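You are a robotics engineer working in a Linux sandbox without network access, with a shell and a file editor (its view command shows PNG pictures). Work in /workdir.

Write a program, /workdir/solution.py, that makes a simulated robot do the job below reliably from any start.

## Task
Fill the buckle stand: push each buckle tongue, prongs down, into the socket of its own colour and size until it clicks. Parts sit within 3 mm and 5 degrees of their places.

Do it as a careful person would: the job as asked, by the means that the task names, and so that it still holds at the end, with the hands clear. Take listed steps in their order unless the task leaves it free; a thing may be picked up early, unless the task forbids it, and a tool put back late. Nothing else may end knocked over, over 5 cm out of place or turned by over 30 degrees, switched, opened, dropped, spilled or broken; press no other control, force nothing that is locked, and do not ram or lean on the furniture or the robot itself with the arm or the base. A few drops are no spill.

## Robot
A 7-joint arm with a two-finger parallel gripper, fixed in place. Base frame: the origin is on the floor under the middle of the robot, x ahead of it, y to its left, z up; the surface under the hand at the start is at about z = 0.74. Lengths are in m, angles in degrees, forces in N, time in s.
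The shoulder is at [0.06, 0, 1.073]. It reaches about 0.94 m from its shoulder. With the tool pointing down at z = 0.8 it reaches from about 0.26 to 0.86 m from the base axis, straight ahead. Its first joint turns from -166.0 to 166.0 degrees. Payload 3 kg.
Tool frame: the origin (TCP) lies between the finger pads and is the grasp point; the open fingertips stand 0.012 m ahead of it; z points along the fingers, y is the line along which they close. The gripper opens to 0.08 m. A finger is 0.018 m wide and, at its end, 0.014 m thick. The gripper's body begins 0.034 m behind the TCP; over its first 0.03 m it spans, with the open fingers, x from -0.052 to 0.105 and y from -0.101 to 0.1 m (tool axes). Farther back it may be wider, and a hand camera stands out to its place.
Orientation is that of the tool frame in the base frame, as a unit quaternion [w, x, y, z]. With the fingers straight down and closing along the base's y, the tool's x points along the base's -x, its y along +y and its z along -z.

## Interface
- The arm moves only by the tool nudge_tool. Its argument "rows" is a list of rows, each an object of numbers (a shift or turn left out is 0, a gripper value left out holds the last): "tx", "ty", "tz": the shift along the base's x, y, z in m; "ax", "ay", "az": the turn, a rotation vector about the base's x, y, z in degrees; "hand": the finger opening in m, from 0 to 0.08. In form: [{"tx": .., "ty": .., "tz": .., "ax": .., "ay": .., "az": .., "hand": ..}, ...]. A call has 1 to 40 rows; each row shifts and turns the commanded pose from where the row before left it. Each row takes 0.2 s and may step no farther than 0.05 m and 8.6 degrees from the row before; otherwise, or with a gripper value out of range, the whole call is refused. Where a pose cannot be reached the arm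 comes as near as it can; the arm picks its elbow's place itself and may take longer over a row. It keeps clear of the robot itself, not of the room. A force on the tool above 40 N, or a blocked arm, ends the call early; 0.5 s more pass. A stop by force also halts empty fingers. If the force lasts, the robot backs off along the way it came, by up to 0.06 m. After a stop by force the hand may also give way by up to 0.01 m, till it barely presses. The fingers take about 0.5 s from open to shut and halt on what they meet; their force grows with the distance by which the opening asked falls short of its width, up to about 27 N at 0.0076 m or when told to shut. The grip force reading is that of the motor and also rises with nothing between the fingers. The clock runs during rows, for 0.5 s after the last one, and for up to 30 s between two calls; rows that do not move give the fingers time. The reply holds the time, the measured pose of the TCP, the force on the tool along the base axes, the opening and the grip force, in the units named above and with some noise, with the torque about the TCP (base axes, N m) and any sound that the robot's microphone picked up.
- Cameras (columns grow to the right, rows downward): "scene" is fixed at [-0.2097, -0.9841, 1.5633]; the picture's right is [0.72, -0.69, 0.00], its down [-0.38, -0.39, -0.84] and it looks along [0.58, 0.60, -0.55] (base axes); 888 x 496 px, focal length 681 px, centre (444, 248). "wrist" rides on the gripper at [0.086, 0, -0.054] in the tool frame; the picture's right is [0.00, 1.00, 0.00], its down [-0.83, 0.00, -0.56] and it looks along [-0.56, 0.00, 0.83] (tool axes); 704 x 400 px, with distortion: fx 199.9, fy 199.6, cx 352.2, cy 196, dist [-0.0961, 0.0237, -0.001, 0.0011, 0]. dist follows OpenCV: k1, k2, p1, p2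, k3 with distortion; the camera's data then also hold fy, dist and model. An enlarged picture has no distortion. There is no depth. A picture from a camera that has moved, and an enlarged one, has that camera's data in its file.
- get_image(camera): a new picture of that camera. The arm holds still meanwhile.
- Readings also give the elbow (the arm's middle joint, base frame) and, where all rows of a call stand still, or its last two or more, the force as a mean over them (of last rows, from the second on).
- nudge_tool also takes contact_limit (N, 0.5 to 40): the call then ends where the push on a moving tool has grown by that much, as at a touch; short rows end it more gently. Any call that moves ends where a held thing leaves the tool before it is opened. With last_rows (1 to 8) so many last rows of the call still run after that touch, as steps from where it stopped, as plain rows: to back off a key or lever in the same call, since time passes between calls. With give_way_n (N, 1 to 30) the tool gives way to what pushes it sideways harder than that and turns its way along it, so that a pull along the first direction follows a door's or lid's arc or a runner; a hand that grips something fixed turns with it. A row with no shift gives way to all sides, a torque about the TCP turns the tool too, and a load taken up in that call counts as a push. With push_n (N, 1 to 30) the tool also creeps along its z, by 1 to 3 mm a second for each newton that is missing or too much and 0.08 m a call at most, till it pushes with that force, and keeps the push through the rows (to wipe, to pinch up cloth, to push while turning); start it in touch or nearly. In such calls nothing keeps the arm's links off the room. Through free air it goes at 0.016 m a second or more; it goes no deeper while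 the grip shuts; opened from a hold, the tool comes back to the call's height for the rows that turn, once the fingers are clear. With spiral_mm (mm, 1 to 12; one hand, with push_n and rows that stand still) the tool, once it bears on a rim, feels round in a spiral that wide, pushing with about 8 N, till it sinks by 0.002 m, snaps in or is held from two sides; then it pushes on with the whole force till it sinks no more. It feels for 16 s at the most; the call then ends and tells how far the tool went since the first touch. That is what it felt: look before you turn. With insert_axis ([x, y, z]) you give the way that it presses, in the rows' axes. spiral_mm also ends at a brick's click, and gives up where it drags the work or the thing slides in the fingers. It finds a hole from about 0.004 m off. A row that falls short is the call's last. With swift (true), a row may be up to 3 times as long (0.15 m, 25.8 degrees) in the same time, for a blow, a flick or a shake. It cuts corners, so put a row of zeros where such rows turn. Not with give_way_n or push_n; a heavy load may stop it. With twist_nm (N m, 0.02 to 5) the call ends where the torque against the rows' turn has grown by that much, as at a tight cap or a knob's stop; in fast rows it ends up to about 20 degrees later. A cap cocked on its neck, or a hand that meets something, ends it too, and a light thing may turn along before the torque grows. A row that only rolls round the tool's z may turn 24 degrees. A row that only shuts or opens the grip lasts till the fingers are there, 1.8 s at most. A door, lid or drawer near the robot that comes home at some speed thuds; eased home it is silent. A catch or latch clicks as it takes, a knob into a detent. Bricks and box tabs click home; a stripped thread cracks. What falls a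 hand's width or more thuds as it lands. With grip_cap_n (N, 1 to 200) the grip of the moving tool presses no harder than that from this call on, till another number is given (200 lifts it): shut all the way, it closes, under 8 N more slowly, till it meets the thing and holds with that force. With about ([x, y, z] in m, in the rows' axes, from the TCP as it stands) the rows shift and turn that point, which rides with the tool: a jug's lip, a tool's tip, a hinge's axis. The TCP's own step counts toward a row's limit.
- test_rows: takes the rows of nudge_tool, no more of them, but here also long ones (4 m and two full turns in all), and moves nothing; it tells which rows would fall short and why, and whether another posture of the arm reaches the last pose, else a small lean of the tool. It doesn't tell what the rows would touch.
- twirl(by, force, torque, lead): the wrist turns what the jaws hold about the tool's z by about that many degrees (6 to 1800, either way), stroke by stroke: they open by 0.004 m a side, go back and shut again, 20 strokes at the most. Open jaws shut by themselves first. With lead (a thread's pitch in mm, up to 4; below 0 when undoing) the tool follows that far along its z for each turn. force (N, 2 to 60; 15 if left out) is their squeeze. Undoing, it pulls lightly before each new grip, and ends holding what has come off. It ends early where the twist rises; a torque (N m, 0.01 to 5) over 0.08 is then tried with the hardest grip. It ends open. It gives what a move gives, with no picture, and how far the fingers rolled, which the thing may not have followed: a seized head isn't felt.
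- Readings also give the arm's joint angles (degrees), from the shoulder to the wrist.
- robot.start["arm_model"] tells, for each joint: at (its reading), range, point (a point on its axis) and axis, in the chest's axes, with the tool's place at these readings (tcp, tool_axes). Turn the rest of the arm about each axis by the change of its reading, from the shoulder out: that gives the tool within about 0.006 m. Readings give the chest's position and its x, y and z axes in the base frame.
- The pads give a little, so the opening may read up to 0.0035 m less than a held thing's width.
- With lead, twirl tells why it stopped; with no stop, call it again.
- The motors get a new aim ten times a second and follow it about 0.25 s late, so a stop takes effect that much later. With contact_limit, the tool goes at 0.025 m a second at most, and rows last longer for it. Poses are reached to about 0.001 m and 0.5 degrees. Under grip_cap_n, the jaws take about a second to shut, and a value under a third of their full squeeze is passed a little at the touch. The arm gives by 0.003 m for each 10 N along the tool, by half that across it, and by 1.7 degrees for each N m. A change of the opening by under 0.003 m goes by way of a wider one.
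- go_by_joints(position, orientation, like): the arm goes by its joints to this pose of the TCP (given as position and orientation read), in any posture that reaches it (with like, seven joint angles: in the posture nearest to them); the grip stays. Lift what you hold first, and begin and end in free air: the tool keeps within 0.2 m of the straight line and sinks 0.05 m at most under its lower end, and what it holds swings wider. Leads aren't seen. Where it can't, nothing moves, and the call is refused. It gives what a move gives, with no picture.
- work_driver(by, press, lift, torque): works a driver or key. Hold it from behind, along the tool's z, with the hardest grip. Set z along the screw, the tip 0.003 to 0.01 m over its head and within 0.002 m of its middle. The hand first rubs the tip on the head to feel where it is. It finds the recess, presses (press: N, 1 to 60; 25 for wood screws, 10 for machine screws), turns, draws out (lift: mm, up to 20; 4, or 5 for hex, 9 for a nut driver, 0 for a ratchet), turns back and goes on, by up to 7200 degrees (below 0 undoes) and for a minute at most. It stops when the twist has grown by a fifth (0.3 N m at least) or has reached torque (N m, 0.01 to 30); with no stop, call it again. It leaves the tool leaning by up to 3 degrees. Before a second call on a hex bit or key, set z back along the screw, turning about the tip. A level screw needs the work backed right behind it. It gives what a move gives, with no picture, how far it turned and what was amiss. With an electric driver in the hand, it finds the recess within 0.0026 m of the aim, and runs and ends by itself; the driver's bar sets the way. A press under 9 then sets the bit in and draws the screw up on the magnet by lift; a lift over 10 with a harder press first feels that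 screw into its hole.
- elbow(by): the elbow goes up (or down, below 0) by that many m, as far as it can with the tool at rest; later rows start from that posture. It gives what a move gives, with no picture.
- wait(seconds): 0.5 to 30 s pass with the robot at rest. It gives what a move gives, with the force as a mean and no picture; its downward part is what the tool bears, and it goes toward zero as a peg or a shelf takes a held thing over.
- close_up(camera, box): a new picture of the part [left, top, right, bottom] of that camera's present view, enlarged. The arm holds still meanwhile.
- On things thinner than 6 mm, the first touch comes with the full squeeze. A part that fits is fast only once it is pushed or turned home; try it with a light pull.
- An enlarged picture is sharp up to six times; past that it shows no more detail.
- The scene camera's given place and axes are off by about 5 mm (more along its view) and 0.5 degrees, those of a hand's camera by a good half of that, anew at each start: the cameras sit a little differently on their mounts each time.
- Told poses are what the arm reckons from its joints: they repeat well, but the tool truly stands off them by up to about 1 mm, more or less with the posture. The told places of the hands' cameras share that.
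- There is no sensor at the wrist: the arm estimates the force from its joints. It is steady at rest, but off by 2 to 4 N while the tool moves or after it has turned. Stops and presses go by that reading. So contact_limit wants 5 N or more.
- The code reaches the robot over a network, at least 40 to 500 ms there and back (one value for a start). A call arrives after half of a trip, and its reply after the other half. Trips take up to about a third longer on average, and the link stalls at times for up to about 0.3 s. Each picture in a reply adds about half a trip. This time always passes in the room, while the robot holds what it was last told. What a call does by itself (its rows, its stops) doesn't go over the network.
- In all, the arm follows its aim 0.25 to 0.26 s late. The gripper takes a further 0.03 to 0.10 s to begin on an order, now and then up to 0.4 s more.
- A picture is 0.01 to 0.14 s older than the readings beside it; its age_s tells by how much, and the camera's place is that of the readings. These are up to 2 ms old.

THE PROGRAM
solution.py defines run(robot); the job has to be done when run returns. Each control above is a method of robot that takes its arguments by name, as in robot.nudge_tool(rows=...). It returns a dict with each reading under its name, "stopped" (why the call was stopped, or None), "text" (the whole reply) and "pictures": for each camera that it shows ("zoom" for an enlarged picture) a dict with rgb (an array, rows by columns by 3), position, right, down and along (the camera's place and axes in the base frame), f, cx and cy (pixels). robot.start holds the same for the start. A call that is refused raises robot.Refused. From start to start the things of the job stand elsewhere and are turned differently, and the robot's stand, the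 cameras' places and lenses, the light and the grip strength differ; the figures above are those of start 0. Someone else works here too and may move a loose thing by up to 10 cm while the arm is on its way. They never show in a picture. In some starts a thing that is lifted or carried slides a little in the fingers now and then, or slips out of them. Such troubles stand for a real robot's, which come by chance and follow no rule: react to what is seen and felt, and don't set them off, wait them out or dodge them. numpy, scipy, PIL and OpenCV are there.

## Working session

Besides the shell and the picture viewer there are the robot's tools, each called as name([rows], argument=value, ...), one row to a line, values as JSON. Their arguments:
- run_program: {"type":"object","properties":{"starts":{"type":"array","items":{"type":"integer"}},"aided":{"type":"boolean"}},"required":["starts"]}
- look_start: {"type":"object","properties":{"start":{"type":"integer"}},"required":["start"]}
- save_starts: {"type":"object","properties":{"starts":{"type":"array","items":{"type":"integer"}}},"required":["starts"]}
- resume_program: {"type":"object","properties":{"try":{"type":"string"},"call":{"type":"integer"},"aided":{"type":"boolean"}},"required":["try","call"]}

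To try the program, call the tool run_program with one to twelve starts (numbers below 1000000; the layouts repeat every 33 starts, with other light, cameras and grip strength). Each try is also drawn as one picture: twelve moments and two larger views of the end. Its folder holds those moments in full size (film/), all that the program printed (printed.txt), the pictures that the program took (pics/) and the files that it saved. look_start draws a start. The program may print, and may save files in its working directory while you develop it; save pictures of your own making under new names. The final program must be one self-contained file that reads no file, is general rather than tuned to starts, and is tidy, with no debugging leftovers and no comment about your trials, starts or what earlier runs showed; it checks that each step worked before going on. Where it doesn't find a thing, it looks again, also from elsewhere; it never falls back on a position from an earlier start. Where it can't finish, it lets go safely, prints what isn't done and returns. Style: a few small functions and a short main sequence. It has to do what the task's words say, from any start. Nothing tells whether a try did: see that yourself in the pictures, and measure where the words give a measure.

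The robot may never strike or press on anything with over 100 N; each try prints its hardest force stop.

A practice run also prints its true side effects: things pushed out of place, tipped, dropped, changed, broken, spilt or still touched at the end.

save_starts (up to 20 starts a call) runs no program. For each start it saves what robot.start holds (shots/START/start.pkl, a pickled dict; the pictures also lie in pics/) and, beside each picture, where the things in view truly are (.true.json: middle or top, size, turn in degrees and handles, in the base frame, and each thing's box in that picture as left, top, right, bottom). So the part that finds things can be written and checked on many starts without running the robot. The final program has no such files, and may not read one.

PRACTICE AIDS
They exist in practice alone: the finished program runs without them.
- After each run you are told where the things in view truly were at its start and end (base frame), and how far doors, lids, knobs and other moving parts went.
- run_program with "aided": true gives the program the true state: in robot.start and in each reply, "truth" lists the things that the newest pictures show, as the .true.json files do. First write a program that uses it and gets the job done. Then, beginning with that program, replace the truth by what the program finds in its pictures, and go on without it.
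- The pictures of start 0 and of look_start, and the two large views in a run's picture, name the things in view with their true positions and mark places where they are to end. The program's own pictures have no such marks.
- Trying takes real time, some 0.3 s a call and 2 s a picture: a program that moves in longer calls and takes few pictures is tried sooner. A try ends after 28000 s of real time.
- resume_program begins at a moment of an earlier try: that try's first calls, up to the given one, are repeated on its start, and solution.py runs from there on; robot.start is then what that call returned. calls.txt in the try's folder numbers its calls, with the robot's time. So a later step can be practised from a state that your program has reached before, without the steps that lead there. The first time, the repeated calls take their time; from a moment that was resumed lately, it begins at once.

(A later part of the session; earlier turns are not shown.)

```bash
cd /workdir; cat src/a_core.py src/b_find.py
```

```text
"""Fill the buckle stand.

The tongues lie flat and have to go in prongs down.  Each is gripped across its body with the
hand leaning 45 degrees, so that a quarter turn sets it upright with the hand leaning clear of the
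stand.  Tongue and socket are then measured in the same hand-camera pictures, by fitting their
outlines, and the tongue is pushed home.  Poses are 4 x 4 matrices; lengths are in metres.
"""
import contextlib
import copy
import itertools

import cv2
import numpy as np
from scipy.ndimage import gaussian_filter1d, map_coordinates
from scipy.optimize import least_squares
from scipy.spatial import ConvexHull
from scipy.spatial.transform import Rotation

MM = 0.001
TABLE = 0.74
LIFT = 0.05
PLAY = 0.018
LEANS = (45, 50, 38, 32, 0, 15, 25, -15, -25)
SKEWS = (0, 90, 15, -15, 75, -75, 30, -30, 60, -60, 45, -45)
PLAYS = ((9, 9), (5, 5), (5, 21), (21, 5))
UP = np.array([0.0, 0.0, 1.0])
inv, norm = np.linalg.inv, np.linalg.norm


class Trouble(Exception):
    """A step did not work."""


@contextlib.contextmanager
def reporting(subject):
    """Print a trouble and go on."""
    try:
        yield
    except Trouble as trouble:
        print(f'{subject}: {trouble}')


# ---------------------------------------------------------------- geometry

def frame(place=(0, 0, 0), turn=(0, 0, 0)):
    """The pose at a place, turned by a rotation vector in degrees."""
    pose = np.eye(4)
    pose[:3, :3] = cv2.Rodrigues(np.radians(np.array(turn, float)))[0]
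    pose[:3, 3] = place
    return pose


def pose_from(place, axes):
    pose = frame(place)
    pose[:3, :3] = Rotation.from_matrix(np.transpose(axes)).as_matrix()
    return pose


def apply(pose, points):
    return np.asarray(points) @ pose[:3, :3].T + pose[:3, 3]


def placed(pose, spheres):
    return np.c_[apply(pose, spheres[:, :3]), spheres[:, 3]]


def raised(pose, height):
    return frame(UP * height) @ pose


def turn_between(a, b):
    """The rotation vector, in base axes and degrees, that takes pose a to pose b."""
    return Rotation.from_matrix(b[:3, :3] @ a[:3, :3].T).as_rotvec(degrees=True)


def near(a, b, distance, angle):
    return norm((a - b)[:3, 3]) < distance and norm(turn_between(a, b)) < angle


def level(pose, height=TABLE):
    """The pose without its tilt, at this height."""
    return frame((*pose[:2, 3], height), UP * np.degrees(np.arctan2(pose[1, 0], pose[0, 0])))


def box(x, y, z):
    """The corners of a box with limits in mm."""
    return np.array(list(itertools.product(x, y, z))) * MM


def slab(outline, half):
    """The corners of a plate with an (x, z) outline and a half thickness in mm."""
    return np.array([(x, y, z) for x, z in outline for y in (-half, half)]) * MM


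class Shape:
    """Convex solids (colour, corners), with points along the edges of the traced ones.

    A face seen at a glancing angle, with a sine under the gloss, mirrors its surroundings and counts as not seen.
    """

    def __init__(self, traced, plain=(), spacing=MM, gloss=0):
        self.solids, self.gloss = list(traced) + list(plain), gloss
        self.corners = np.vstack([corners for _, corners in self.solids])
        hulls = [ConvexHull(corners) for _, corners in self.solids]
        self.faces = [np.unique(hull.equations.round(7), axis=0) for hull in hulls]
        rows = []
        for index, hull in enumerate(hulls[:len(traced)]):
            for face, slot in np.ndindex(hull.neighbors.shape):
                other = hull.neighbors[face, slot]
                one, two = hull.equations[[face, other], :3]
                if other > face and one @ two < 0.9999:
                    a, b = hull.points[np.delete(hull.simplices[face], slot)]
                    count = int(norm(b - a) / spacing)
                    rows += [[index, *(a + (b - a) * (k + 0.5) / count), *(b - a), *one, *two]
                             for k in range(count)]
        rows = np.array(rows)
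        self.owner = rows[:, 0].astype(int)
        self.points, self.along, self.one, self.two = np.split(rows[:, 1:], 4, axis=1)
        self.colours = np.array([colour for colour, _ in self.solids])[self.owner]

    def outline(self, eye):
        """The edge points where a colour ends as seen from the eye, and their outward directions."""
        rays = self.points - eye
        one, two = (-(rays * n).sum(1) / norm(rays, axis=1) for n in (self.one, self.two))
        ids = np.flatnonzero((np.maximum(one, two) > 1.3 * self.gloss) & (np.minimum(one, two) < self.gloss))
        front = np.where((one > two)[ids, None], self.one[ids], self.two[ids])
        back = (self.one + self.two)[ids] - front
        back -= front * (back * front).sum(1)[:, None]
        out = np.cross(rays[ids], self.along[ids])
        out *= (np.sign((out * back).sum(1)) / norm(out, axis=1))[:, None]
        rays, seen = rays[ids] + out * 0.6 * MM, np.ones(len(ids), bool)
        for index, faces in enumerate(self.faces):
            slope = rays @ faces[:, :3].T + 1e-12
            hit = -(faces[:, :3] @ eye + faces[:, 3]) / slope
            enter = np.where(slope < 0, hit, -np.inf).max(1)
            crossed = (enter < np.where(slope > 0, hit, np.inf).min(1)) & (self.owner[ids] != index)
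            seen &= ~(crossed & ((enter < 1.002) | (self.colours[ids] == self.solids[index][0])))
        return ids[seen], out[seen]


# ---------------------------------------------------------------- the parts

class Buckle:
    """One buckle size.  Tongue axes: x across, y through, z from the shoulder away from the prongs."""

    def __init__(self, colour, width, slot):
        k, h = (width - 40) / 18, width / 2
        self.colour, self.width = colour, width * MM
        half, body, prong, barb = 6.25 + 0.93 * k, 24.2 + 2.4 * k, 30 + 8.4 * k, 12.95 + 3.5 * k
        rim, wall = 72.7 + 9.4 * k, 6.7 + 1.15 * k
        self.thick, self.body, self.prong = (13.5 + 2 * k) * MM, body * MM, prong * MM
        self.mouth, self.middle = np.array([slot, 0, rim]) * MM, UP * (body - prong) / 2 * MM
        guide = [(2.56 + 0.8 * k, 1), (2.56 + 0.8 * k, -23.15 - 6.6 * k), (1.17 + 0.4 * k, -25.85 - 7.2 * k)]
        stem = [(h - 2.72, 1), (h - 5.6, 1), (h - 5.26, -barb - 1), (h - 2.72, -barb - 1)]
        head = [(h - 5.26, -barb), (h - 0.46, -14.25 - 3.9 * k), (h - 0.58, -19.55 - 5.35 * k),
                (h - 3.38, -26 - 7.3 * k), (h - 5.95, -prong), (h - 8.95 - 1.3 * k, -prong),
                (h - 8.2 - 1.1 * k, -17.85 - 4.7 * k)]
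        side = [box((h - 3.9, h), (-half, half), (0, body)), slab(stem, 3.95 + 0.8 * k), slab(head, 3.95 + 0.8 * k)]
        solids = [box((-h, h), (-half, half), (0, 6.1)), box((-h, h), (-half, half), (body - 4.2, body)),
                  box((2 - h, h - 2), (-5.7, 5.7), (11.35 + 1.2 * k, 15.6 + k)),
                  slab(guide + [(-x, z) for x, z in guide], 4.2 + k)] + side + [s * (-1, 1, 1) for s in side]
        solids = [(colour, s * (1 - 0.55 / width)) for s in solids]  # rounded edges make the outline a little smaller
        self.tongue = Shape(solids, spacing=0.8 * MM, gloss=0.25)
        across, through, waist = (slot - h + 0.3, slot + h - 0.3), (-wall, wall), h - 4 - 0.6 * k
        self.socket = [(colour, box(across, through, z)) for z in ((60.4 + 5.9 * k, rim), (38.2, 43))]
        self.waist = (colour, box((slot - waist, slot + waist), through, (24, rim - 10)))

    def column(self, filled):
        """The corners of a box around the socket, and around its tongue once that is in."""
        half, top = self.width / 2 / MM, (self.mouth[2] + self.body * filled) / MM
        return box((-half, half), (-8, 8), (0, top)) + self.mouth * (1, 0, 0)


BUCKLES = [Buckle('orange', 28, -132.5), Buckle('green', 33, -80), Buckle('red', 40, -21.5),
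           Buckle('blue', 46, 43.5), Buckle('black', 58, 117.5)]
RESTS = [frame(turn=turn) for turn in ((90, 0, 0), (0, 90, 0), (0, 0, 0), (180, 0, 0))]
BASE = box((-164.2, 164.2), (-39.4, 39.4), (3, 24))
LEAFLET = np.array([(x, y, z) for y, z in ((0, 2), (147, 265), (193, 0)) for x in (-210, 210)]) * MM
WALL = box((-2000, 2000), (195, 500), (-700, 1500))
TABLE_TOP = box((-2000, 2000), (-2000, 2000), (-100, 0))
ICONS = [('orange', -50.5, 212), ('green', 50.5, 212), ('red', 151.5, 212), ('blue', -151.5, 79),
         ('orange', -15, 265), ('green', 86, 265), ('red', 187, 265), ('blue', -116, 133)]


def stand_shape(filled=(), base=True):
    seated = [(b.colour, box((-b.width / 2 / MM, b.width / 2 / MM), (-7, 7), (0, b.body / MM)) + b.mouth)
              for b in filled]
    return Shape([s for b in BUCKLES for s in b.socket] + [('black', BASE)] * base,
                 [b.waist for b in BUCKLES] + seated + [('black', BASE)] * (not base), spacing=1.5 * MM)


# ---------------------------------------------------------------- pictures

TINTS = {'orange': (1, 0, -1), 'green': (-0.6, 1, -0.4), 'red': (1, -0.8, -0.2), 'blue': (-0.8, -0.2, 1)}
HUES = {'orange': (22, 10, 0.5), 'green': (126, 25, 0.3), 'red': (1, 11, 0.45), 'blue': (222, 15, 0.4)}


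class View:
    """A picture without distortion, white-balanced, with its camera's pose."""

    def __init__(self, picture, correction=np.eye(4)):
        self.picture = picture
        self.pose = pose_from(picture['position'], [picture[axis] for axis in ('right', 'down', 'along')]) @ correction
        self.focal, self.centre = picture['f'], np.array([picture['cx'], picture['cy']])
        rgb = cv2.GaussianBlur(picture['rgb'].astype('f4'), (0, 0), 0.8)
        some = rgb[::4, ::4].reshape(-1, 3)
        paleness = 2 * some.min(1) - some.max(1)
        self.rgb = rgb * (0.6 / np.median(some[paleness >= np.percentile(paleness, 60)], axis=0).clip(1))
        self.light = self.rgb.mean(2)
        self.size = np.array(self.light.shape[::-1])
        self.maps = {}

    def strength(self, colour):
        """A map that is high on things of this colour, whatever their shading."""
        if colour not in self.maps:
            self.maps[colour] = (0.5 * (self.rgb @ np.float32(TINTS[colour])) / (self.light + 0.12)
                                 if colour in TINTS else -0.35 * np.log(self.light + 0.06))
        return self.maps[colour]

    def mask(self, colour):
        """1 on the pixels of this colour, else 0."""
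        hue, saturation, value = cv2.split(cv2.cvtColor(np.float32(self.rgb), cv2.COLOR_RGB2HSV))
        if colour not in HUES:
            return np.uint8((value < 0.24) & (saturation * value < 0.045))
        middle, spread, least = HUES[colour]
        return np.uint8((np.abs((hue - middle + 180) % 360 - 180) < spread) & (saturation > least)
                        & (saturation * value > 0.045))

    def patches(self, colour, height, hidden=()):
        """The place at this height, and the area, of each patch of a colour outside the hidden solids."""
        mask = cv2.morphologyEx(self.mask(colour), cv2.MORPH_CLOSE, np.ones((3, 3)))
        for corners in hidden:
            cv2.fillConvexPoly(mask, cv2.convexHull(np.int32(self.project(np.eye(4), corners))), 0)
        stats, centres = (part[1:] for part in cv2.connectedComponentsWithStats(mask)[2:])
        rays = np.c_[(centres + 0.5 - self.centre) / self.focal, np.ones(len(centres))] @ self.pose[:3, :3].T
        depths = (height - self.pose[2, 3]) / np.minimum(rays[:, 2], -1e-3)
        return zip(self.pose[:3, 3] + rays * depths[:, None], stats[:, 4] * (depths / self.focal) ** 2)

    def sample(self, image, pose, points):
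        return map_coordinates(image, self.project(pose, points).T[::-1] - 0.5, order=1, mode='nearest')

    def pixels(self, place, length):
        """How many pixels a length at this place takes up."""
        return max(3, length * self.focal / norm(place - self.pose[:3, 3]))

    def project(self, pose, points):
        seen = apply(inv(self.pose) @ pose, points)
        return seen[:, :2] / seen[:, 2:].clip(0.01) * self.focal + self.centre

    def shows(self, pose, points):
        """The share of the points that lie within the picture."""
        pixels = self.project(pose, points)
        return ((pixels > 0) & (pixels < self.size)).all(1).mean()

    def edges(self, shape, pose, reach):
        """For the outline's points: ids, pixels, normals, and the offset and weight of the edge found."""
        ids, out = shape.outline((inv(pose) @ self.pose)[:3, 3])
        pixels = self.project(pose, shape.points[ids])
        inside = ((pixels > 3) & (pixels < self.size - 3)).all(1)
        ids, out, pixels = ids[inside], out[inside], pixels[inside]
        normals = (self.project(pose, shape.points[ids] + shape.along[ids] * 0.001) - pixels)[:, ::-1] * (1, -1)
        outward = self.project(pose, shape.points[ids] + out * 0.1 * MM) - pixels
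        normals *= (np.sign((normals * outward).sum(1)) / norm(normals, axis=1).clip(1e-9))[:, None]
        steps = np.arange(-reach - 2, reach + 2.1, 0.5)
        probes = pixels[:, None] + steps[:, None] * normals[:, None] - 0.5
        profile = np.zeros(probes.shape[:2])
        for colour in set(shape.colours[ids]):
            own = shape.colours[ids] == colour
            profile[own] = map_coordinates(self.strength(colour), [probes[own, :, 1], probes[own, :, 0]],
                                           order=1, mode='nearest')
        fall = -2 * gaussian_filter1d(profile, 1.5, axis=1, order=1)
        before, here, after = fall[:, :-2], fall[:, 1:-1], fall[:, 2:]
        merit = ((here >= before) & (here > after)) * here.clip(0, 0.08) * np.exp(-0.5 * (steps[1:-1] / reach) ** 2)
        best = np.arange(len(ids)), merit.argmax(1)
        bend = np.minimum(before - 2 * here + after, -1e-9)[best]
        offsets = steps[1:-1][best[1]] + 0.25 * ((before - after)[best] / bend).clip(-1, 1)
        weights = ((here[best] - 0.01) / 0.04).clip(0, 1) * (merit[best] > 0)
        return ids, pixels, normals, offsets, weights


def fit(view, shape, pose, free, reach=12):
    """Move the pose until the shape's outline lies on the picture's edges.

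    free gives, per own axis of the shape, how far it may plausibly shift (mm) and turn (degrees);
    reach is the first search range in pixels.  Returns the pose and the share of the outline matched.
    """
    units, moved = np.array(free) * [MM, MM, MM, 1, 1, 1], np.zeros(6)
    nudges = [frame(step[:3], step[3:]) for step in np.diag(units) * 1e-3]
    for span in np.repeat(np.geomspace(reach, 2.5, 4), 3):
        ids, pixels, normals, offsets, weights = view.edges(shape, pose, span)
        if weights.sum() < 15:
            return pose, 0.0
        slopes = np.array([((view.project(pose @ nudge, shape.points[ids]) - pixels) * normals).sum(1) * 1e3
                           for nudge in nudges] + [np.full(len(ids), 0.5)]).T
        trust = weights / (1 + (offsets / (0.3 * span)) ** 2) / span ** 2
        step = np.linalg.solve(slopes.T @ (slopes * trust[:, None]) + np.eye(7),
                               slopes.T @ (trust * offsets) - np.r_[moved, 0])[:6]
        moved += step
        pose = pose @ frame((step * units)[:3], (step * units)[3:])
    return pose, float(np.mean((weights > 0.2) & (np.abs(offsets) < 1.5)))


def best(fits):
    return max(fits, key=lambda fitted: fitted[1])


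def stand_guess(view):
    """A rough pose of the stand from its row of coloured sockets, or None."""
    coloured, best, best_score = BUCKLES[:4], None, 0.5
    masks = {b.colour: cv2.dilate(view.mask(b.colour), np.ones((3, 3))) for b in BUCKLES}
    marks = [(b.colour, box((-8, 0, 8), (0,), (-20, -12, -4)) + b.mouth) for b in BUCKLES]
    marks.append(('black', box(range(-150, 151, 30), (-30, 30), (20,))))
    spots = [(b, place) for b in coloured for place, area in view.patches(b.colour, TABLE + b.mouth[2] - 0.018)
             if 1e-4 < area < 5e-3]
    for (one, here), (two, there) in itertools.combinations(spots, 2):
        span, way = two.mouth[0] - one.mouth[0], (there - here)[:2]
        if span > 0 and abs(norm(way) - span) < 0.02:
            pose = frame((*(here + there)[:2] / 2, TABLE), UP * np.degrees(np.arctan2(way[1], way[0])))
            pose = pose @ frame((-(one.mouth[0] + two.mouth[0]) / 2, 0, 0))
            score = np.mean([view.sample(masks[colour], pose, points).mean() for colour, points in marks])
            if score > best_score:
                best, best_score = pose, score
    return best


def leaflet_guess(view, front):
    """The pose of the leaflet's lower edge behind the stand, from its printed tongues, or None."""
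    poses = np.array([front @ frame((x * MM, y * MM, 0), UP * turn) for x in range(-160, 161, 4)
                      for y in range(40, 161, 4) for turn in range(-25, 26)])
    matches = []
    for colour, across, up in ICONS:
        places = poses[:, :3] @ (across * MM, up * 0.488 * MM, (2 + up * 0.873) * MM, 1)
        matches.append(view.sample(cv2.GaussianBlur(view.strength(colour), (0, 0), 1.5), np.eye(4), places))
    scores = np.mean(np.sqrt(np.clip(matches, 0, 0.3)), axis=0)
    return poses[scores.argmax()] if scores.max() > 0.25 else None


def resting(buckle, rotation, place):
    """The tongue's pose with this rotation, on the table, its middle over the place."""
    pose = frame((*place[:2], 0)) @ rotation @ frame(-buckle.middle)
    return raised(pose, TABLE - apply(pose, buckle.tongue.corners)[:, 2].min())


def sharp(image):
    """The image without its soft shading."""
    return image - 0.9 * cv2.GaussianBlur(image, (0, 0), 3)


def silhouette_matches(view, buckle, place, rest):
    """Poses near the place of a tongue that rests this way up, the likeliest first."""
    cell, eye, matches = 1.25 * MM, view.pose[:3, 3], []
    grid = place + np.c_[np.mgrid[-60:60, -60:60].T.reshape(-1, 2), np.zeros(14400)] * cell
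    plan = sharp(np.float32(view.sample(view.strength(buckle.colour), np.eye(4), grid).reshape(120, 120)))
    for turn in range(0, 360, 10):
        pose, shadow = resting(buckle, frame(turn=UP * turn) @ rest, place), np.zeros((80, 80), 'f4')
        for _, corners in buckle.tongue.solids:
            rays = apply(pose, corners) - eye
            cells = (eye + rays * (place[2] - eye[2]) / rays[:, 2:] - place)[:, :2] / cell + 40
            cv2.fillConvexPoly(shadow, cv2.convexHull(np.int32(cells.round())), 1)
        _, likeness, _, (x, y) = cv2.minMaxLoc(cv2.matchTemplate(plan, sharp(shadow), cv2.TM_CCOEFF_NORMED))
        matches.append((likeness, frame(((x - 20) * cell, (y - 20) * cell, 0)) @ pose))
    return [pose for _, pose in sorted(matches, key=lambda match: -match[0])]


def tongue_guess(view, buckle, place):
    """The pose of a tongue that rests near the place, and the share of its outline that is matched."""
    fits, reach = [], view.pixels(place, 3 * MM)
    for rest, count, credit in zip(RESTS, (6, 3, 2, 2), (1, 0.8, 0.8, 0.8)):
        upright = np.abs(rest[2, :3])
        free = np.r_[4 - 2.5 * upright, 0.3 + 6 * upright]
        guesses = silhouette_matches(view, buckle, place, rest)[:count]
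        pose, _ = best(fit(view, buckle.tongue, guess, free, reach) for guess in guesses)
        pose, score = best(fit(view, buckle.tongue, pose @ frame(UP * z), free, reach) for z in (0, 0.004, -0.004))
        fits.append((pose, score * credit * view.shows(pose, buckle.tongue.corners) ** 0.3))
        if best(fits)[1] > 0.65:
            break
    return best(fits)


def stand_fit(view, guesses, filled=()):
    """The stand's pose, fitted from the best of some rough ones, and the share of its outline that is matched."""
    shape, fits = stand_shape(filled), [(None, 0)]
    for pose in [guess for guess in guesses if guess is not None]:
        for reach in (0.015, 0.006, 0.003):
            pose, score = fit(view, shape, pose, (10, 10, 4, 0.3, 0.3, 2), view.pixels(pose[:3, 3], reach))
        fits.append((pose, score))
    return best(fits)


def camera_offset(sightings):
    """How the camera sits off its given pose, and the stand's pose, from (camera, stand) pose pairs."""

    def poses(x):
        return frame(x[:3] * 3 * MM, x[3:6] * 0.3), level(sightings[0][1]) @ frame((x[6] * MM, x[7] * MM, 0), UP * x[8])

    def errors(x):
        offset, stand = poses(x)
        misses = [inv(stand) @ camera @ offset @ inv(camera) @ seen for camera, seen in sightings]
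        return np.concatenate([x[:6]] + [np.r_[miss[:3, 3] / (0.5 * MM), turn_between(np.eye(4), miss) / (0.6, 0.2, 0.2)]
                                         for miss in misses])

    return poses(least_squares(errors, np.zeros(9), loss='soft_l1').x)
```

```bash
cd /workdir; cat src/c_arm.py src/d_plan.py
```

```text
# ---------------------------------------------------------------- the arm

FOREARM = np.array([(0, 10, 60), (0, 75, 58), (70, 80, 42), (140, 60, 45), (210, 15, 62), (290, 0, 65)]) * MM


def hand_spheres(gap):
    """Spheres (x, y, z, radius) in tool axes that cover the fingers, the hand and its camera."""
    finger = min(gap, 0.08) / 2 / MM
    spheres = [(93, 0, -64, 20), (55, 0, -80, 12), (0, 0, -130, 46), (0, 0, -180, 55), (0, 0, -220, 52)]
    for side in (-1, 1):
        spheres += [(0, side * (finger + 7), 1, 10), (0, side * (finger + 17), -22, 12), (-45, side * 11, -53, 9),
                    (0, side * 76, -112, 27), (0, side * 89, -47, 13)]
        spheres += [(0, side * min(y, 102 - r), z, r) for y in (12, 36, 58, 79) for z, r in ((-56, 23), (-82, 27))]
    return np.array(spheres) * MM


def fingertips(gap):
    """The corners, in tool axes, of boxes around the two dark fingertips."""
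    return [box((-12, 12), (side * (gap / 2 / MM - 2), side * (gap / 2 / MM + 17)), (-14, 14)) for side in (-1, 1)]


class Kinematics:
    """Forward and inverse kinematics from the robot's own arm model, for rows of joint angles in degrees."""

    def __init__(self, start):
        model, chest = start['arm_model'], pose_from(start['chest position'], start['chest axes'])
        self.at, (self.low, self.high) = np.array(model['at']), np.transpose(model['range']) + [[6], [-6]]
        self.low[2:4], self.high[2], self.high[5] = (-80, 36), 80, 130  # elbow up and bent, hand off the forearm
        self.points, self.axes = apply(chest, model['point']), np.array(model['axis']) @ chest[:3, :3].T
        self.axes /= norm(self.axes, axis=1)[:, None]
        self.tool = chest @ pose_from(model['tcp'], model['tool_axes'])

    def forward(self, joints):
        """The tool's poses, and a point and the axis of each joint."""
        vectors = (self.axes * (joints - self.at)[..., None]).reshape(-1, 3)
        links = np.tile(np.eye(4), (len(joints), 7, 1, 1))
        links[..., :3, :3] = Rotation.from_rotvec(vectors, degrees=True).as_matrix().reshape(-1, 7, 3, 3)
        links[..., :3, 3:] = (np.eye(3) - links[..., :3, :3]) @ self.points[..., None]
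        for index in range(1, 7):
            links[:, index] = links[:, index - 1] @ links[:, index]
        points, axes = ((links[..., :3, :3] @ v[..., None])[..., 0] for v in (self.points, self.axes))
        return links[:, 6] @ self.tool, points + links[..., :3, 3], axes

    def spheres(self, joints, hand):
        """For each posture, spheres (x, y, z, radius) that cover the hand and the forearm."""
        return np.array([np.vstack([placed(pose, hand), [*points[3], 0.11],
                                    np.c_[points[5] + FOREARM[:, :2] @ [-axes[4], axes[5]], FOREARM[:, 2]]])
                         for pose, points, axes in zip(*self.forward(joints))])

    def strain(self, joints):
        """For each joint, a measure that grows toward its limits."""
        return np.exp((joints - self.high) / 15) + np.exp((self.low - joints) / 15)

    def solve(self, goals, joints, stiffness=0.3, easing=0):
        """Postures near the given ones for these poses, and which are reached.  Stiffness 0: their places only."""
        for count in range(easing + 15):
            poses, points, axes = self.forward(joints)
            turns = Rotation.from_matrix(goals[..., :3, :3] @ poses[:, :3, :3].mT).as_rotvec()
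            error = np.c_[goals[..., :3, 3] - poses[:, :3, 3], stiffness * turns][..., None]
            slopes = np.dstack([np.cross(axes, poses[:, None, :3, 3] - points), stiffness * axes]).mT
            ease = (self.strain(joints - 1) - self.strain(joints + 1))[..., None] * 2 * (count < easing)
            for _ in range(2):
                damped = slopes @ slopes.mT + 3e-4 * np.eye(6)
                step = np.degrees(ease + slopes.mT @ np.linalg.solve(damped, error - slopes @ ease))[..., 0]
                slopes = slopes * ~(((joints <= self.low) & (step < 0)) | ((joints >= self.high) & (step > 0)))[:, None]
            step *= 20 / np.abs(step).max(1, keepdims=True).clip(20)
            joints = (joints + step).clip(self.low, self.high)
        return joints, norm(error[..., 0], axis=1) < MM

    def postures(self, *goals):
        """The different postures at the last of these poses from which the arm can pass through them all."""
        heading = np.degrees(np.arctan2(*(goals[0][:3, 3] - self.points[0])[1::-1]))
        joints = np.array([(heading, 45, 0, 95, forearm, 20, roll) for forearm in (0, 70, -70, 135, -135)
                           for roll in (70, 0, -90, -170)])
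        joints, good = self.solve(goals[0], joints, easing=35)
        for goal in goals[1:]:
            before = joints
            joints, reached = self.solve(goal, joints)
            good &= reached & (np.abs(joints - before).max(1) < 35)
        found = []
        for posture in sorted(joints[good], key=lambda posture: self.strain(posture).sum()):
            if all(np.abs(posture - other).max() > 25 for other in found):
                found.append(posture)
        return found


# ---------------------------------------------------------------- planning

class Room:
    """Where things are, and how far the arm is from them."""

    def __init__(self, stand, leaflet):
        self.stand, self.leaflet, self.loose, self.filled, self.seen_table = stand, leaflet, {}, [], []

    def fixtures(self):
        return [(self.leaflet, LEAFLET), (self.stand, BASE)] + [(self.stand, b.column(b in self.filled)) for b in BUCKLES]

    def clearance(self, skip=None, sunk=0):
        """A function that gives the least distance of spheres from the table, the wall and all things but one."""
        solids = self.fixtures() + [(self.leaflet, WALL), (frame(UP * (TABLE - sunk)), TABLE_TOP)]
        solids += [(pose, b.tongue.corners) for b, pose in self.loose.items() if b is not skip]
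        around = np.array([d for d in itertools.product((-1, 0, 1), repeat=3) if any(d)] + [(0, -263, 147)])
        normals = np.array([around / norm(around, axis=1)[:, None] @ pose[:3, :3].T for pose, _ in solids])
        extents = np.array([(apply(*solid) @ n.T).max(0) for solid, n in zip(solids, normals)])
        return lambda spheres: ((np.tensordot(spheres[..., :3], normals, (-1, -1)) - extents).max(-1).min(-1)
                                - spheres[..., 3]).min(-1)

    def on_table(self, place):
        x, y, _ = apply(inv(self.leaflet), place)
        return abs(x) < 0.53 and -0.4 < y < 0.22

    def exposure(self, places):
        """How far places lie beyond the known table top, or too near the stand or leaflet to put a thing down."""
        outlines = [apply(*solid) for solid in self.fixtures()[:2]]
        beyond = [(np.c_[places[:, :2], np.ones(len(places))] @ ConvexHull(outline[:, :2]).equations.T).max(1)
                  for outline in outlines + [np.vstack(outlines + self.seen_table)]]
        return np.max([0.05 - beyond[0], 0.05 - beyond[1], beyond[2] - 0.01], axis=0).clip(0)

    def seat(self, buckle, held):
        """The tongue's pose in its socket, turned so that the hand that holds it is on the robot's side."""
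        seat = self.stand @ frame(buckle.mouth)
        outward = (seat @ inv(held))[:2, 2] @ self.leaflet[:2, 1] > 0
        return seat if outward else seat @ frame(turn=UP * 180)


def suits_socket(held):
    """Whether a tongue held like this can go in with the hand leaning, its camera below and its fingers off the rim."""
    lean = np.degrees(np.arctan2(-held[2, 2], -held[0, 2]))
    return abs(held[1, 0]) > 0.99 and 27 < lean < 68 and apply(inv(held), (9 * MM, 0, 12 * MM))[2] > 1.5 * MM


def grasp(buckle, pose, skew, lean, play=PLAYS[0]):
    """The tool pose that grips a resting tongue, and the opening to come with.

    With no skew the fingers close on the sides of its body.  A positive lean lifts the camera.
    The play tells how many mm away from the tongue each finger comes down.
    """
    across = pose[:3, 0] if abs(pose[2, 0]) < 0.7 else pose[:3, 1]
    centre = apply(pose, UP * (buckle.body / 2 + 2 * MM) if abs(np.cos(np.radians(skew))) > 0.8 else buckle.middle)
    tool = frame(centre, UP * (skew + np.degrees(np.arctan2(across[1], across[0])) + 90)) @ frame(turn=(180, 0, 0))
    points = apply(inv(tool) @ pose, buckle.tongue.points)
    between = points[np.abs(points[:, 0]) < 0.013, 1]
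    fingers = between.min() - play[0] * MM, between.max() + play[1] * MM
    tool = tool @ frame((0, np.mean(fingers), 0), (0, lean, 0)) @ frame(UP * -0.008)
    lowest = apply(tool, box((-9, 9), (0,), (12,)))[:, 2].min()
    return raised(tool, max(0, TABLE + 1.5 * MM - lowest)), np.ptp(fingers)


def descent(tool, opening):
    """The hand's spheres as it comes straight down to a tool pose."""
    return np.vstack([placed(raised(tool, up), hand_spheres(opening)) for up in (0, LIFT / 2, LIFT)])


def approaches(model, clearance, tool, opening):
    """The postures above a tool pose from which the hand can come straight down to it."""
    if opening > 0.081 or clearance(descent(tool, opening)) < 0:
        return []
    return [joints for joints in model.postures(tool, raised(tool, LIFT))
            if clearance(model.spheres(model.solve(tool, joints[None])[0], hand_spheres(0)[:5])) > 0.006]


def socket_approaches(model, room, buckle, held):
    """The postures before the socket from which the held tongue can be put in."""
    if not suits_socket(held):
        return []
    tool = room.seat(buckle, held) @ inv(held)
    hover = raised(tool, buckle.prong + 0.015)
    ways = (model.postures(tool, hover, frame(tool[:3, 2] * (-back, -back, 0)) @ hover) for back in (0.09, 0.04, 0))
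    return next(filter(None, ways), [])


def laying(buckle, held):
    """The tool pose that sets the held tongue down at the origin, as flat as a lean of 50 degrees allows."""
    tool = min((RESTS[0] @ frame(turn=UP * flip) @ inv(held) for flip in (0, 180)), key=lambda tool: tool[2, 2])
    lean = np.degrees(np.arctan2(tool[2, 0], -tool[2, 2]))
    tongue = tool @ frame(turn=(0, min(0, 50 - lean), 0)) @ held
    return resting(buckle, frame(-tongue[:3, 3]) @ tongue, np.zeros(3)) @ inv(held)


def plan_lay_down(model, room, buckle, held, opening, leans=(45, 50)):
    """The postures above a place to lay the held tongue, where it can be gripped again with these leans."""
    clearance, roomy, flat = room.clearance(buckle), room.clearance(buckle, sunk=0.1), resting(buckle, RESTS[0], np.zeros(3))
    ways = [(laying(buckle, held), opening)] + [grasp(buckle, flat, 0, lean) for lean in leans]
    if (descent(*ways[0]) @ (0, 0, 1, -1)).min() < TABLE:
        return []
    spots = apply(room.leaflet, box(range(-420, 421, 30), range(-280, -99, 20), (0,)))
    spots = [spot for spot in spots[room.exposure(spots) == 0]
             if all(norm(spot - apply(pose, b.middle)) > 0.085 for b, pose in room.loose.items() if b is not buckle)]
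    here, heading = room.loose[buckle][:3, 3], turn_between(np.eye(4), room.leaflet)[2]
    spots.sort(key=lambda spot: 0.3 * norm(spot - here) + abs(norm(spot[:2]) - 0.62))
    for spot, turn in itertools.product(spots[:60], (0, 30, -30, 60, -60, 90, -90)):
        there = [(frame((*spot[:2], 0), UP * (heading + turn)) @ tool, gap) for tool, gap in ways]
        if all(roomy(descent(*way)) > 0.018 for way in there) and all(approaches(model, clearance, *way) for way in there):
            return approaches(model, clearance, *there[0])
    return []


def plan_pick(model, room, buckle):
    """The tool pose, opening and postures to pick the tongue up: for its socket, or else to lay it down better."""
    pose, clearance, roomy = room.loose[buckle], room.clearance(buckle), room.clearance(buckle, sunk=0.1)
    ways = []
    for skew, side, lean, play in itertools.product(SKEWS, (0, 180), LEANS, PLAYS):
        tool, opening = grasp(buckle, pose, skew + side, lean, play)
        cost = (SKEWS.index(skew) + 0.1 * LEANS.index(lean) + 3 * min(2, PLAYS.index(play))
                + 1000 * max(0, 0.013 - roomy(descent(tool, opening))))
        ways.append((cost - 6 * suits_socket(inv(tool) @ pose), tool, opening))
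    for _, tool, opening in sorted(ways, key=lambda way: way[0]):
        postures, held = approaches(model, clearance, tool, opening), inv(tool) @ pose
        if postures and (socket_approaches(model, room, buckle, held) if suits_socket(held)
                         else plan_lay_down(model, room, buckle, held, opening)):
            return tool, opening, postures
    raise Trouble('the hand cannot get at the tongue')


def hemmed_in(model, room, buckle):
    """Whether the tongues before this one, once in their sockets, would keep the hand from it."""
    later = copy.copy(room)
    later.filled = BUCKLES[:BUCKLES.index(buckle)]
    later.loose = {b: pose for b, pose in room.loose.items() if b not in later.filled}
    try:
        return buckle in later.loose and not plan_pick(model, later, buckle)
    except Trouble:
        return True


def route(model, room, start, goals, hand, carried=None):
    """The postures on the best clear way from the start to one of the goals.  It is low and over open table."""
    clearance, ways = room.clearance(skip=carried), []
    for goal, up, back in itertools.product(goals, (0, 0.04, 0.08, 0.14, 0.22), (0, 0.05, 0.1, 0.16)):
        ends = model.forward(np.array([start, goal]))[0]
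        count = 2 + int(max(np.abs(goal - start).max() / 40, norm((ends[1] - ends[0])[:3, 3]) / 0.15))
        stops = frame(UP * up - room.leaflet[:3, 1] * back) @ np.linspace(*ends, count)
        cost = up + 0.3 * back + np.abs(goal - start).sum() / 1500 + 0.3 * model.strain(goal).sum()
        ways.append((cost + (10 * room.exposure(stops[:, :3, 3]).mean() if carried else 0), goal, stops, up + back))
    for _, goal, stops, detour in sorted(ways, key=lambda way: way[0]):
        stops[:, :3, :3] = np.eye(3)
        between = model.solve(stops, np.linspace(start, goal, len(stops)), stiffness=0)[0]
        path = np.vstack([start, between if detour else between[1:-1], goal])
        samples = np.vstack([start] + [np.linspace(a, b, 7)[1:] for a, b in zip(path, path[1:])])
        gaps, gone = clearance(model.spheres(samples, hand)), np.arange(len(samples)) * MM - 2 * MM
        if (gaps >= np.minimum(0.02, np.minimum(gaps[0] + gone, gaps[-1] + gone[::-1]))).all():
            return path[1:]
    raise Trouble('there is no clear way')
```

```bash
cd /workdir; cat src/e_robot.py src/f_job.py
```

```text
# ---------------------------------------------------------------- the robot

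class Arm:
    """The robot's controls and cameras, its latest readings, the tongue that it holds and that one's pose in the hand."""

    def __init__(self, robot):
        self.robot, self.model, self.load, self.held = robot, Kinematics(robot.start), None, None
        self.latched = False
        self.note(robot.start)
        self.aim, self.offsets = self.pose, {'wrist': np.eye(4), 'scene': np.eye(4)}
        self.mount = inv(self.pose) @ View(robot.start['pictures']['wrist']).pose

    def note(self, reply):
        self.pose = frame(reply['position'])
        self.pose[:3, :3] = Rotation.from_quat(np.roll(reply['orientation'], -1)).as_matrix()
        self.joints, self.gap = np.array(reply['joint angles']), reply['finger_gap']
        self.force = np.array(reply['contact_force'])
        self.listen(reply)

    def listen(self, reply):
        """A buckle snaps as its catch takes and pops as it lets go."""
        sound = reply['text'].partition('heard:')[2]
        self.latched = (self.latched or 'snap' in sound or 'click' in sound) and 'pop' not in sound

    def call(self, control, goal, **arguments):
        """Use a control that takes the tool to a goal, and check that what was held is still there."""
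        reply = getattr(self.robot, control)(**arguments)
        self.note(reply)
        if reply['stopped']:
            way = (goal - self.aim)[:3, 3] + 1e-9
            on_line = frame(way * ((self.pose - goal)[:3, 3] @ way) / (way @ way)) @ goal
            goal = on_line if near(on_line, self.pose, 0.004, 2) else self.pose
        self.aim = goal
        if self.load and self.gap < 0.006:
            self.load = None
            raise Trouble('it has slipped out of the fingers')
        return reply['stopped']

    def move(self, goal, step=0.03, **limits):
        """Go straight to a tool pose.  Returns whether nothing stopped the move."""
        shift, turn = (goal - self.aim)[:3, 3], turn_between(self.aim, goal)
        count = int(np.clip(np.ceil(max(norm(shift) / step, norm(turn) / 6)), 1, 40))
        row = dict(zip(('tx', 'ty', 'tz', 'ax', 'ay', 'az'), (np.r_[shift, turn] / count).tolist()))
        return not self.call('nudge_tool', goal, rows=[row] * count, **limits)

    def grip(self, opening):
        self.load = None
        self.call('nudge_tool', self.aim, rows=[{'hand': min(float(opening), 0.08)}])

    def swing(self, joints, halvings=2):
        """Go to a posture.  A step that is refused is halved, and at last made as a straight move."""
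        goal = self.model.forward(joints[None])[0][0]
        turn = np.roll(Rotation.from_matrix(goal[:3, :3]).as_quat(), 1)
        try:
            if self.call('go_by_joints', goal, position=goal[:3, 3].tolist(), orientation=turn.tolist(),
                         like=joints.tolist()):
                raise Trouble('the arm was stopped on its way')
        except self.robot.Refused:
            if halvings:
                self.swing((self.joints + joints) / 2, halvings - 1)
                self.swing(joints, halvings - 1)
            else:
                self.move(goal)

    def travel(self, room, postures):
        """Go by a clear way to one of the postures."""
        hand = hand_spheres(self.gap)
        if self.load:
            hand = np.vstack([hand, [*apply(self.held, self.load.middle), 0.035]])
        for joints in route(self.model, room, self.joints, postures, hand, self.load):
            self.swing(joints)

    def look(self, camera, points=None):
        """A view through a camera, enlarged around the points if there are any."""
        lens = self.robot.start['pictures'][camera]
        size = np.array(lens['rgb'].shape[1::-1])
        corners = np.r_[0, 0, size]
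        if points is not None:
            eye = (self.pose @ self.mount if camera == 'wrist' else View(lens).pose) @ self.offsets[camera]
            matrix = np.array([[lens['f'], 0, lens['cx']], [0, lens.get('fy', lens['f']), lens['cy']], [0, 0, 1]])
            pixels = cv2.projectPoints(apply(inv(eye), points), np.zeros(3), np.zeros(3), matrix, lens.get('dist'))[0]
            corners = np.r_[(pixels.min(0)[0] - 12).clip(0, size - 40), (pixels.max(0)[0] + 12).clip(40, size)]
        reply = self.robot.close_up(camera=camera, box=corners.tolist())
        self.listen(reply)
        view = View(reply['pictures']['zoom'], self.offsets[camera])
        if camera == 'wrist':
            self.pose = view.pose @ inv(self.mount @ self.offsets[camera])
        return view


# ---------------------------------------------------------------- looking round

def find_fixtures(arm):
    """The stand and the leaflet.  If they aren't seen, the arm swings out of the way and it looks again."""
    home = arm.joints
    for swing, camera in itertools.product((0, 30, -30), ('scene', 'wrist')):
        if abs(arm.joints[0] - home[0] - swing) > 5:
            arm.swing(home + np.eye(7)[0] * swing)
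        view = arm.look(camera)
        stand, score = stand_fit(view, [stand_guess(view)])
        if score > 0.5:
            stand, _ = stand_fit(arm.look(camera, apply(stand, stand_shape().corners)), [stand])
            leaflet = leaflet_guess(view, stand @ frame(turn=UP * 180 * (stand[:3, 1] @ stand[:3, 3] < 0)))
            if leaflet is not None:
                return camera, view.pose, stand, leaflet
    raise Trouble('the stand and its leaflet were not found')


def lookout(arm, room, across, turn):
    """Go where the hand camera overlooks the table in front of the stand."""
    tool = room.leaflet @ frame((across, -0.16, 0.2), UP * (turn - 90)) @ frame(turn=(180, 0, 0))
    arm.travel(room, arm.model.postures(tool))


def viewpoints(arm, room):
    """Each camera in turn: first with the arm where it is, then with the arm at places along the table."""
    yield from ('wrist', 'scene')
    if not arm.load:
        arm.grip(0.08)
    for across, turn in ((0, 0), (-0.2, 30), (0.2, -30), (-0.2, -60), (0.2, 60)):
        with contextlib.suppress(Trouble):
            lookout(arm, room, across, turn)
            yield from ('wrist', 'scene')


def survey(arm):
    """Find the stand, the leaflet and the tongues, and true up both cameras on the stand."""
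    camera, eye, seen, leaflet = find_fixtures(arm)
    room, sightings = Room(level(seen), level(leaflet)), []
    for across, turn in ((-0.05, -50), (0, 0), (0.05, 50)):
        lookout(arm, room, across, turn)
        view = arm.look('wrist', apply(room.stand, stand_shape().corners))
        stand, score = stand_fit(view, [room.stand, stand_guess(view)])
        if score > 0.6:
            sightings.append((view.pose, stand))
    if not sightings:
        raise Trouble('the hand camera does not see the stand')
    arm.offsets['wrist'], room.stand = camera_offset(sightings)
    room.leaflet = level(room.stand @ inv(seen) @ leaflet)
    if camera == 'scene':
        arm.offsets['scene'] = inv(eye) @ room.stand @ inv(seen) @ eye
    for camera in ('wrist', 'scene'):
        spot_tongues(arm, room, camera)
    return room


def spot_stand(room, view):
    """Note the stand's new place if that fits clearly better than the old one.  Returns whether all of it was seen."""
    _, old = fit(view, stand_shape(room.filled), room.stand, (2, 2, 2, 0.3, 0.3, 0.5), view.pixels(room.stand[:3, 3], 3 * MM))
    pose, score = stand_fit(view, [room.stand, stand_guess(view)], room.filled)
    seen = score > 0.6 and view.shows(pose, BASE) == 1
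    if seen and score > old + 0.15:
        room.stand = level(pose)
    return seen


def spot_tongues(arm, room, camera, wanted=None):
    """Look once, and measure the wanted tongue and any that lies where none was known.  Returns whether it was seen."""
    view, found = arm.look(camera), False
    spot_stand(room, view)
    for buckle in [b for b in BUCKLES if b not in room.filled]:
        hidden = [apply(room.leaflet, LEAFLET), apply(room.stand, buckle.column(False))]
        if buckle.colour == 'black':
            hidden += [apply(room.stand, BASE)] + [apply(arm.pose, tip) for tip in fingertips(arm.gap)]
        known = apply(room.loose[buckle], buckle.middle) if buckle in room.loose else room.stand[:3, 3]
        places = [place for place, area in view.patches(buckle.colour, TABLE + buckle.thick / 2, hidden)
                  if 0.15 < area / buckle.width / (buckle.body + buckle.prong) < 3 and room.on_table(place)]
        for place in sorted(places, key=lambda place: norm(place - known))[:3]:
            if buckle is not wanted and buckle in room.loose and norm(place - known) < 0.02:
                break
            pose, score = tongue_guess(arm.look(camera, place + box((-40, 40), (-40, 40), (0,))), buckle, place)
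            if score > 0.5:
                room.loose[buckle], found = pose, found or buckle is wanted
                room.seen_table.append(apply(pose, buckle.tongue.corners))
                break
    return found


def find_tongue(arm, room, buckle):
    if not any(spot_tongues(arm, room, camera, buckle) for camera in viewpoints(arm, room)):
        raise Trouble('the tongue was not found')


def find_stand(arm, room):
    if not any(spot_stand(room, arm.look(camera)) for camera in viewpoints(arm, room)):
        raise Trouble('the stand was not found')


def measure_held(arm):
    """Measure the tongue's pose in the hand, where it may have slid or turned between the pads."""
    view, fits = arm.look('wrist', apply(arm.pose @ arm.held, arm.load.tongue.corners * 1.15)), []
    turns, slides = (0, 15, -15, 30, -30), (0, 0.007, -0.007)
    guesses = [arm.pose @ frame((x, 0, z), (0, turn, 0)) @ arm.held for turn in turns for x in slides for z in slides]
    guesses += [arm.pose @ frame(turn=arm.held[:3, 1] * turn) @ arm.held for turn in turns[1:]]
    for guess in guesses:
        fits.append(fit(view, arm.load.tongue, guess, (4, 4, 4, 6, 3, 3), view.pixels(guess[:3, 3], 3 * MM)))
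        if best(fits)[1] > 0.75:
            break
    pose, score = best(fits)
    if score < 0.5:
        raise Trouble('it cannot be made out in the hand')
    arm.held = inv(arm.pose) @ pose


def measure_socket(arm, room, buckle):
    """Measure the stand around one socket.  Returns whether it is still where it was."""
    view = arm.look('wrist', apply(room.stand, box((-100, 100), (-30, 30), (20, 80)) + buckle.mouth * (1, 0, 0)))
    shape, unit = stand_shape(room.filled, base=False), view.pixels(apply(room.stand, buckle.mouth), 2.5 * MM)
    pose, score = best(fit(view, shape, room.stand, (3 * k, 3 * k, 1.5, 0.1, 0.1, 0.7 * k), unit * k) for k in (1, 3))
    if score > 0.5:
        room.stand = pose
    return score > 0.5


# ---------------------------------------------------------------- the job

def pick(arm, room, buckle):
    """Pick a tongue up, once it has been seen from right above to lie where the grasp was planned."""
    if not spot_tongues(arm, room, 'scene', buckle):
        find_tongue(arm, room, buckle)
    for _ in range(5):
        planned = room.loose[buckle]
        tool, opening, postures = plan_pick(arm.model, room, buckle)
        if abs(arm.gap - min(opening, 0.08)) > 0.003:
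            arm.grip(opening)
        arm.travel(room, postures)
        find_tongue(arm, room, buckle)
        height, tool = tool[2, 3], room.loose[buckle] @ inv(planned) @ tool
        tool[2, 3] = height
        if near(raised(tool, LIFT), arm.pose, 0.004, 4) and room.clearance(buckle)(descent(tool, opening)) > -0.002:
            break
    else:
        raise Trouble('the tongue keeps moving')
    arm.move(raised(tool, 0.025))
    if not arm.move(tool, 0.004, contact_limit=8) and not near(arm.pose, tool, 0.003, 3):
        raise Trouble('the hand touched something on its way down')
    arm.grip(0)
    if arm.gap < 0.006:
        raise Trouble('the fingers shut on nothing')
    place = apply(room.loose[buckle], buckle.middle)
    pose, score = tongue_guess(arm.look('wrist', place + box((-35, 35), (-35, 35), (0,))), buckle, place)
    arm.load, arm.held = buckle, inv(arm.pose) @ (pose if score > 0.5 else room.loose[buckle])
    arm.move(raised(tool, LIFT))
    measure_held(arm)


def lay_down(arm, room, buckle):
    """Lay the held tongue on the table, if possible where it is easy to pick up again."""
    opening = min(arm.gap + PLAY, 0.08)
    with reporting(f'Laying the {buckle.colour} tongue down'):
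        arm.travel(room, plan_lay_down(arm.model, room, buckle, arm.held, opening)
                   or plan_lay_down(arm.model, room, buckle, arm.held, opening, leans=()))
    if arm.load:
        height = apply(arm.pose @ arm.held, buckle.tongue.corners)[:, 2].min() - TABLE
        arm.move(raised(arm.pose, -height - 0.003), 0.003, contact_limit=6)
        room.loose[buckle] = arm.pose @ arm.held
        arm.grip(opening)


def let_go(arm, room, buckle):
    """Put down what is still held, and lift the empty hand off the table."""
    if arm.load:
        lay_down(arm, room, buckle)
    if arm.pose[2, 3] < TABLE + LIFT:
        if arm.gap < buckle.width + 0.005:
            arm.grip(buckle.width + 0.012)
        arm.move(raised(arm.pose, LIFT))


def align(arm, room, buckle):
    """Bring the prongs just above the socket.  Returns the tool pose at which the tongue is home."""
    for _ in range(6):
        measure_held(arm)
        if not suits_socket(arm.held):
            raise Trouble('the tongue has turned in the fingers')
        if not measure_socket(arm, room, buckle):
            arm.move(raised(arm.pose, LIFT))
            find_stand(arm, room)
            arm.travel(room, socket_approaches(arm.model, room, buckle, arm.held))
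            continue
        home = room.seat(buckle, arm.held) @ inv(arm.held)
        hover = raised(home, buckle.prong + 0.006)
        if near(arm.pose, hover, 0.002, 1.5):
            return home
        arm.move(hover)
    raise Trouble('the tongue does not settle over its socket')


def enter(arm, room, buckle, home):
    """Feel the prongs into the socket's mouth.  Returns whether they are in."""
    for aside in (0, 0.8, -0.8, 1.6, -1.6):
        line = frame(room.stand[:3, 1] * aside * MM) @ home
        arm.move(raised(line, buckle.prong + 0.003))
        arm.move(raised(line, buckle.prong - 0.012), 0.002, contact_limit=7)
        if arm.pose[2, 3] < home[2, 3] + buckle.prong - 0.006:
            return True
    return False


def press(arm, home):
    """Push the tongue down by stages until it clicks, and try it with a light pull.  Returns whether it is fast."""
    arm.latched = False
    for depth in np.arange(0.002, 0.02, 0.004):
        arm.move(raised(arm.aim, home[2, 3] - depth - arm.aim[2, 3]), 0.003, contact_limit=25)
        if arm.latched or arm.force[2] > 25:
            break
    seated = arm.pose
    arm.move(raised(seated, 0.001), 0.001)
    risen = arm.pose[2, 3] - seated[2, 3]
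    arm.move(seated)
    return arm.latched and risen < 0.0005


def release(arm, buckle):
    """Open the hand and draw it back.  Returns whether the catch has held."""
    arm.grip(buckle.width + 0.008)
    arm.move(arm.aim @ frame(UP * -0.05))
    return arm.latched


def push_home(arm, room, buckle):
    """Make one try at the socket.  Returns whether the tongue is fast in it, with the hand drawn back."""
    try:
        home = align(arm, room, buckle)
        return enter(arm, room, buckle, home) and press(arm, home) and release(arm, buckle)
    except Trouble:
        if arm.load:
            raise
        return False


def draw_out(arm, room, buckle):
    """Lift a tongue that is not fast out of its socket, gripping it again if it has left the hand."""
    home = room.seat(buckle, arm.held) @ inv(arm.held)
    if not arm.load:
        arm.grip(buckle.width + 0.008)
        arm.move(home, 0.005, contact_limit=8)
        arm.grip(0)
        arm.load = buckle
    arm.move(raised(arm.pose, home[2, 3] + buckle.prong + 0.01 - arm.pose[2, 3]), 0.005)


def insert(arm, room, buckle):
    """Put the held tongue into its socket until it is fast."""
    for _ in range(4):
        if push_home(arm, room, buckle):
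            room.filled.append(buckle)
            del room.loose[buckle]
            return
        draw_out(arm, room, buckle)
    raise Trouble('it does not click home')


def fill(arm, room, buckle):
    """Bring one tongue into its socket, by way of a better place on the table if need be."""
    for _ in range(4):
        if buckle in room.filled:
            return
        with reporting(f'The {buckle.colour} tongue'):
            pick(arm, room, buckle)
            postures = socket_approaches(arm.model, room, buckle, arm.held)
            if postures:
                arm.travel(room, postures)
                insert(arm, room, buckle)
        with reporting(f'The {buckle.colour} tongue'):
            let_go(arm, room, buckle)


def run(robot):
    arm, filled = Arm(robot), []
    with reporting('Stopped'):
        room = survey(arm)
        filled = room.filled
        for buckle in [b for b in BUCKLES if hemmed_in(arm.model, room, b)] + BUCKLES * 2:
            fill(arm, room, buckle)
        lookout(arm, room, 0, 0)
    missing = [buckle.colour for buckle in BUCKLES if buckle not in filled]
    print(f"Not done: the tongues in {', '.join(missing)} are not home." if missing else 'All five tongues are home.')
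```

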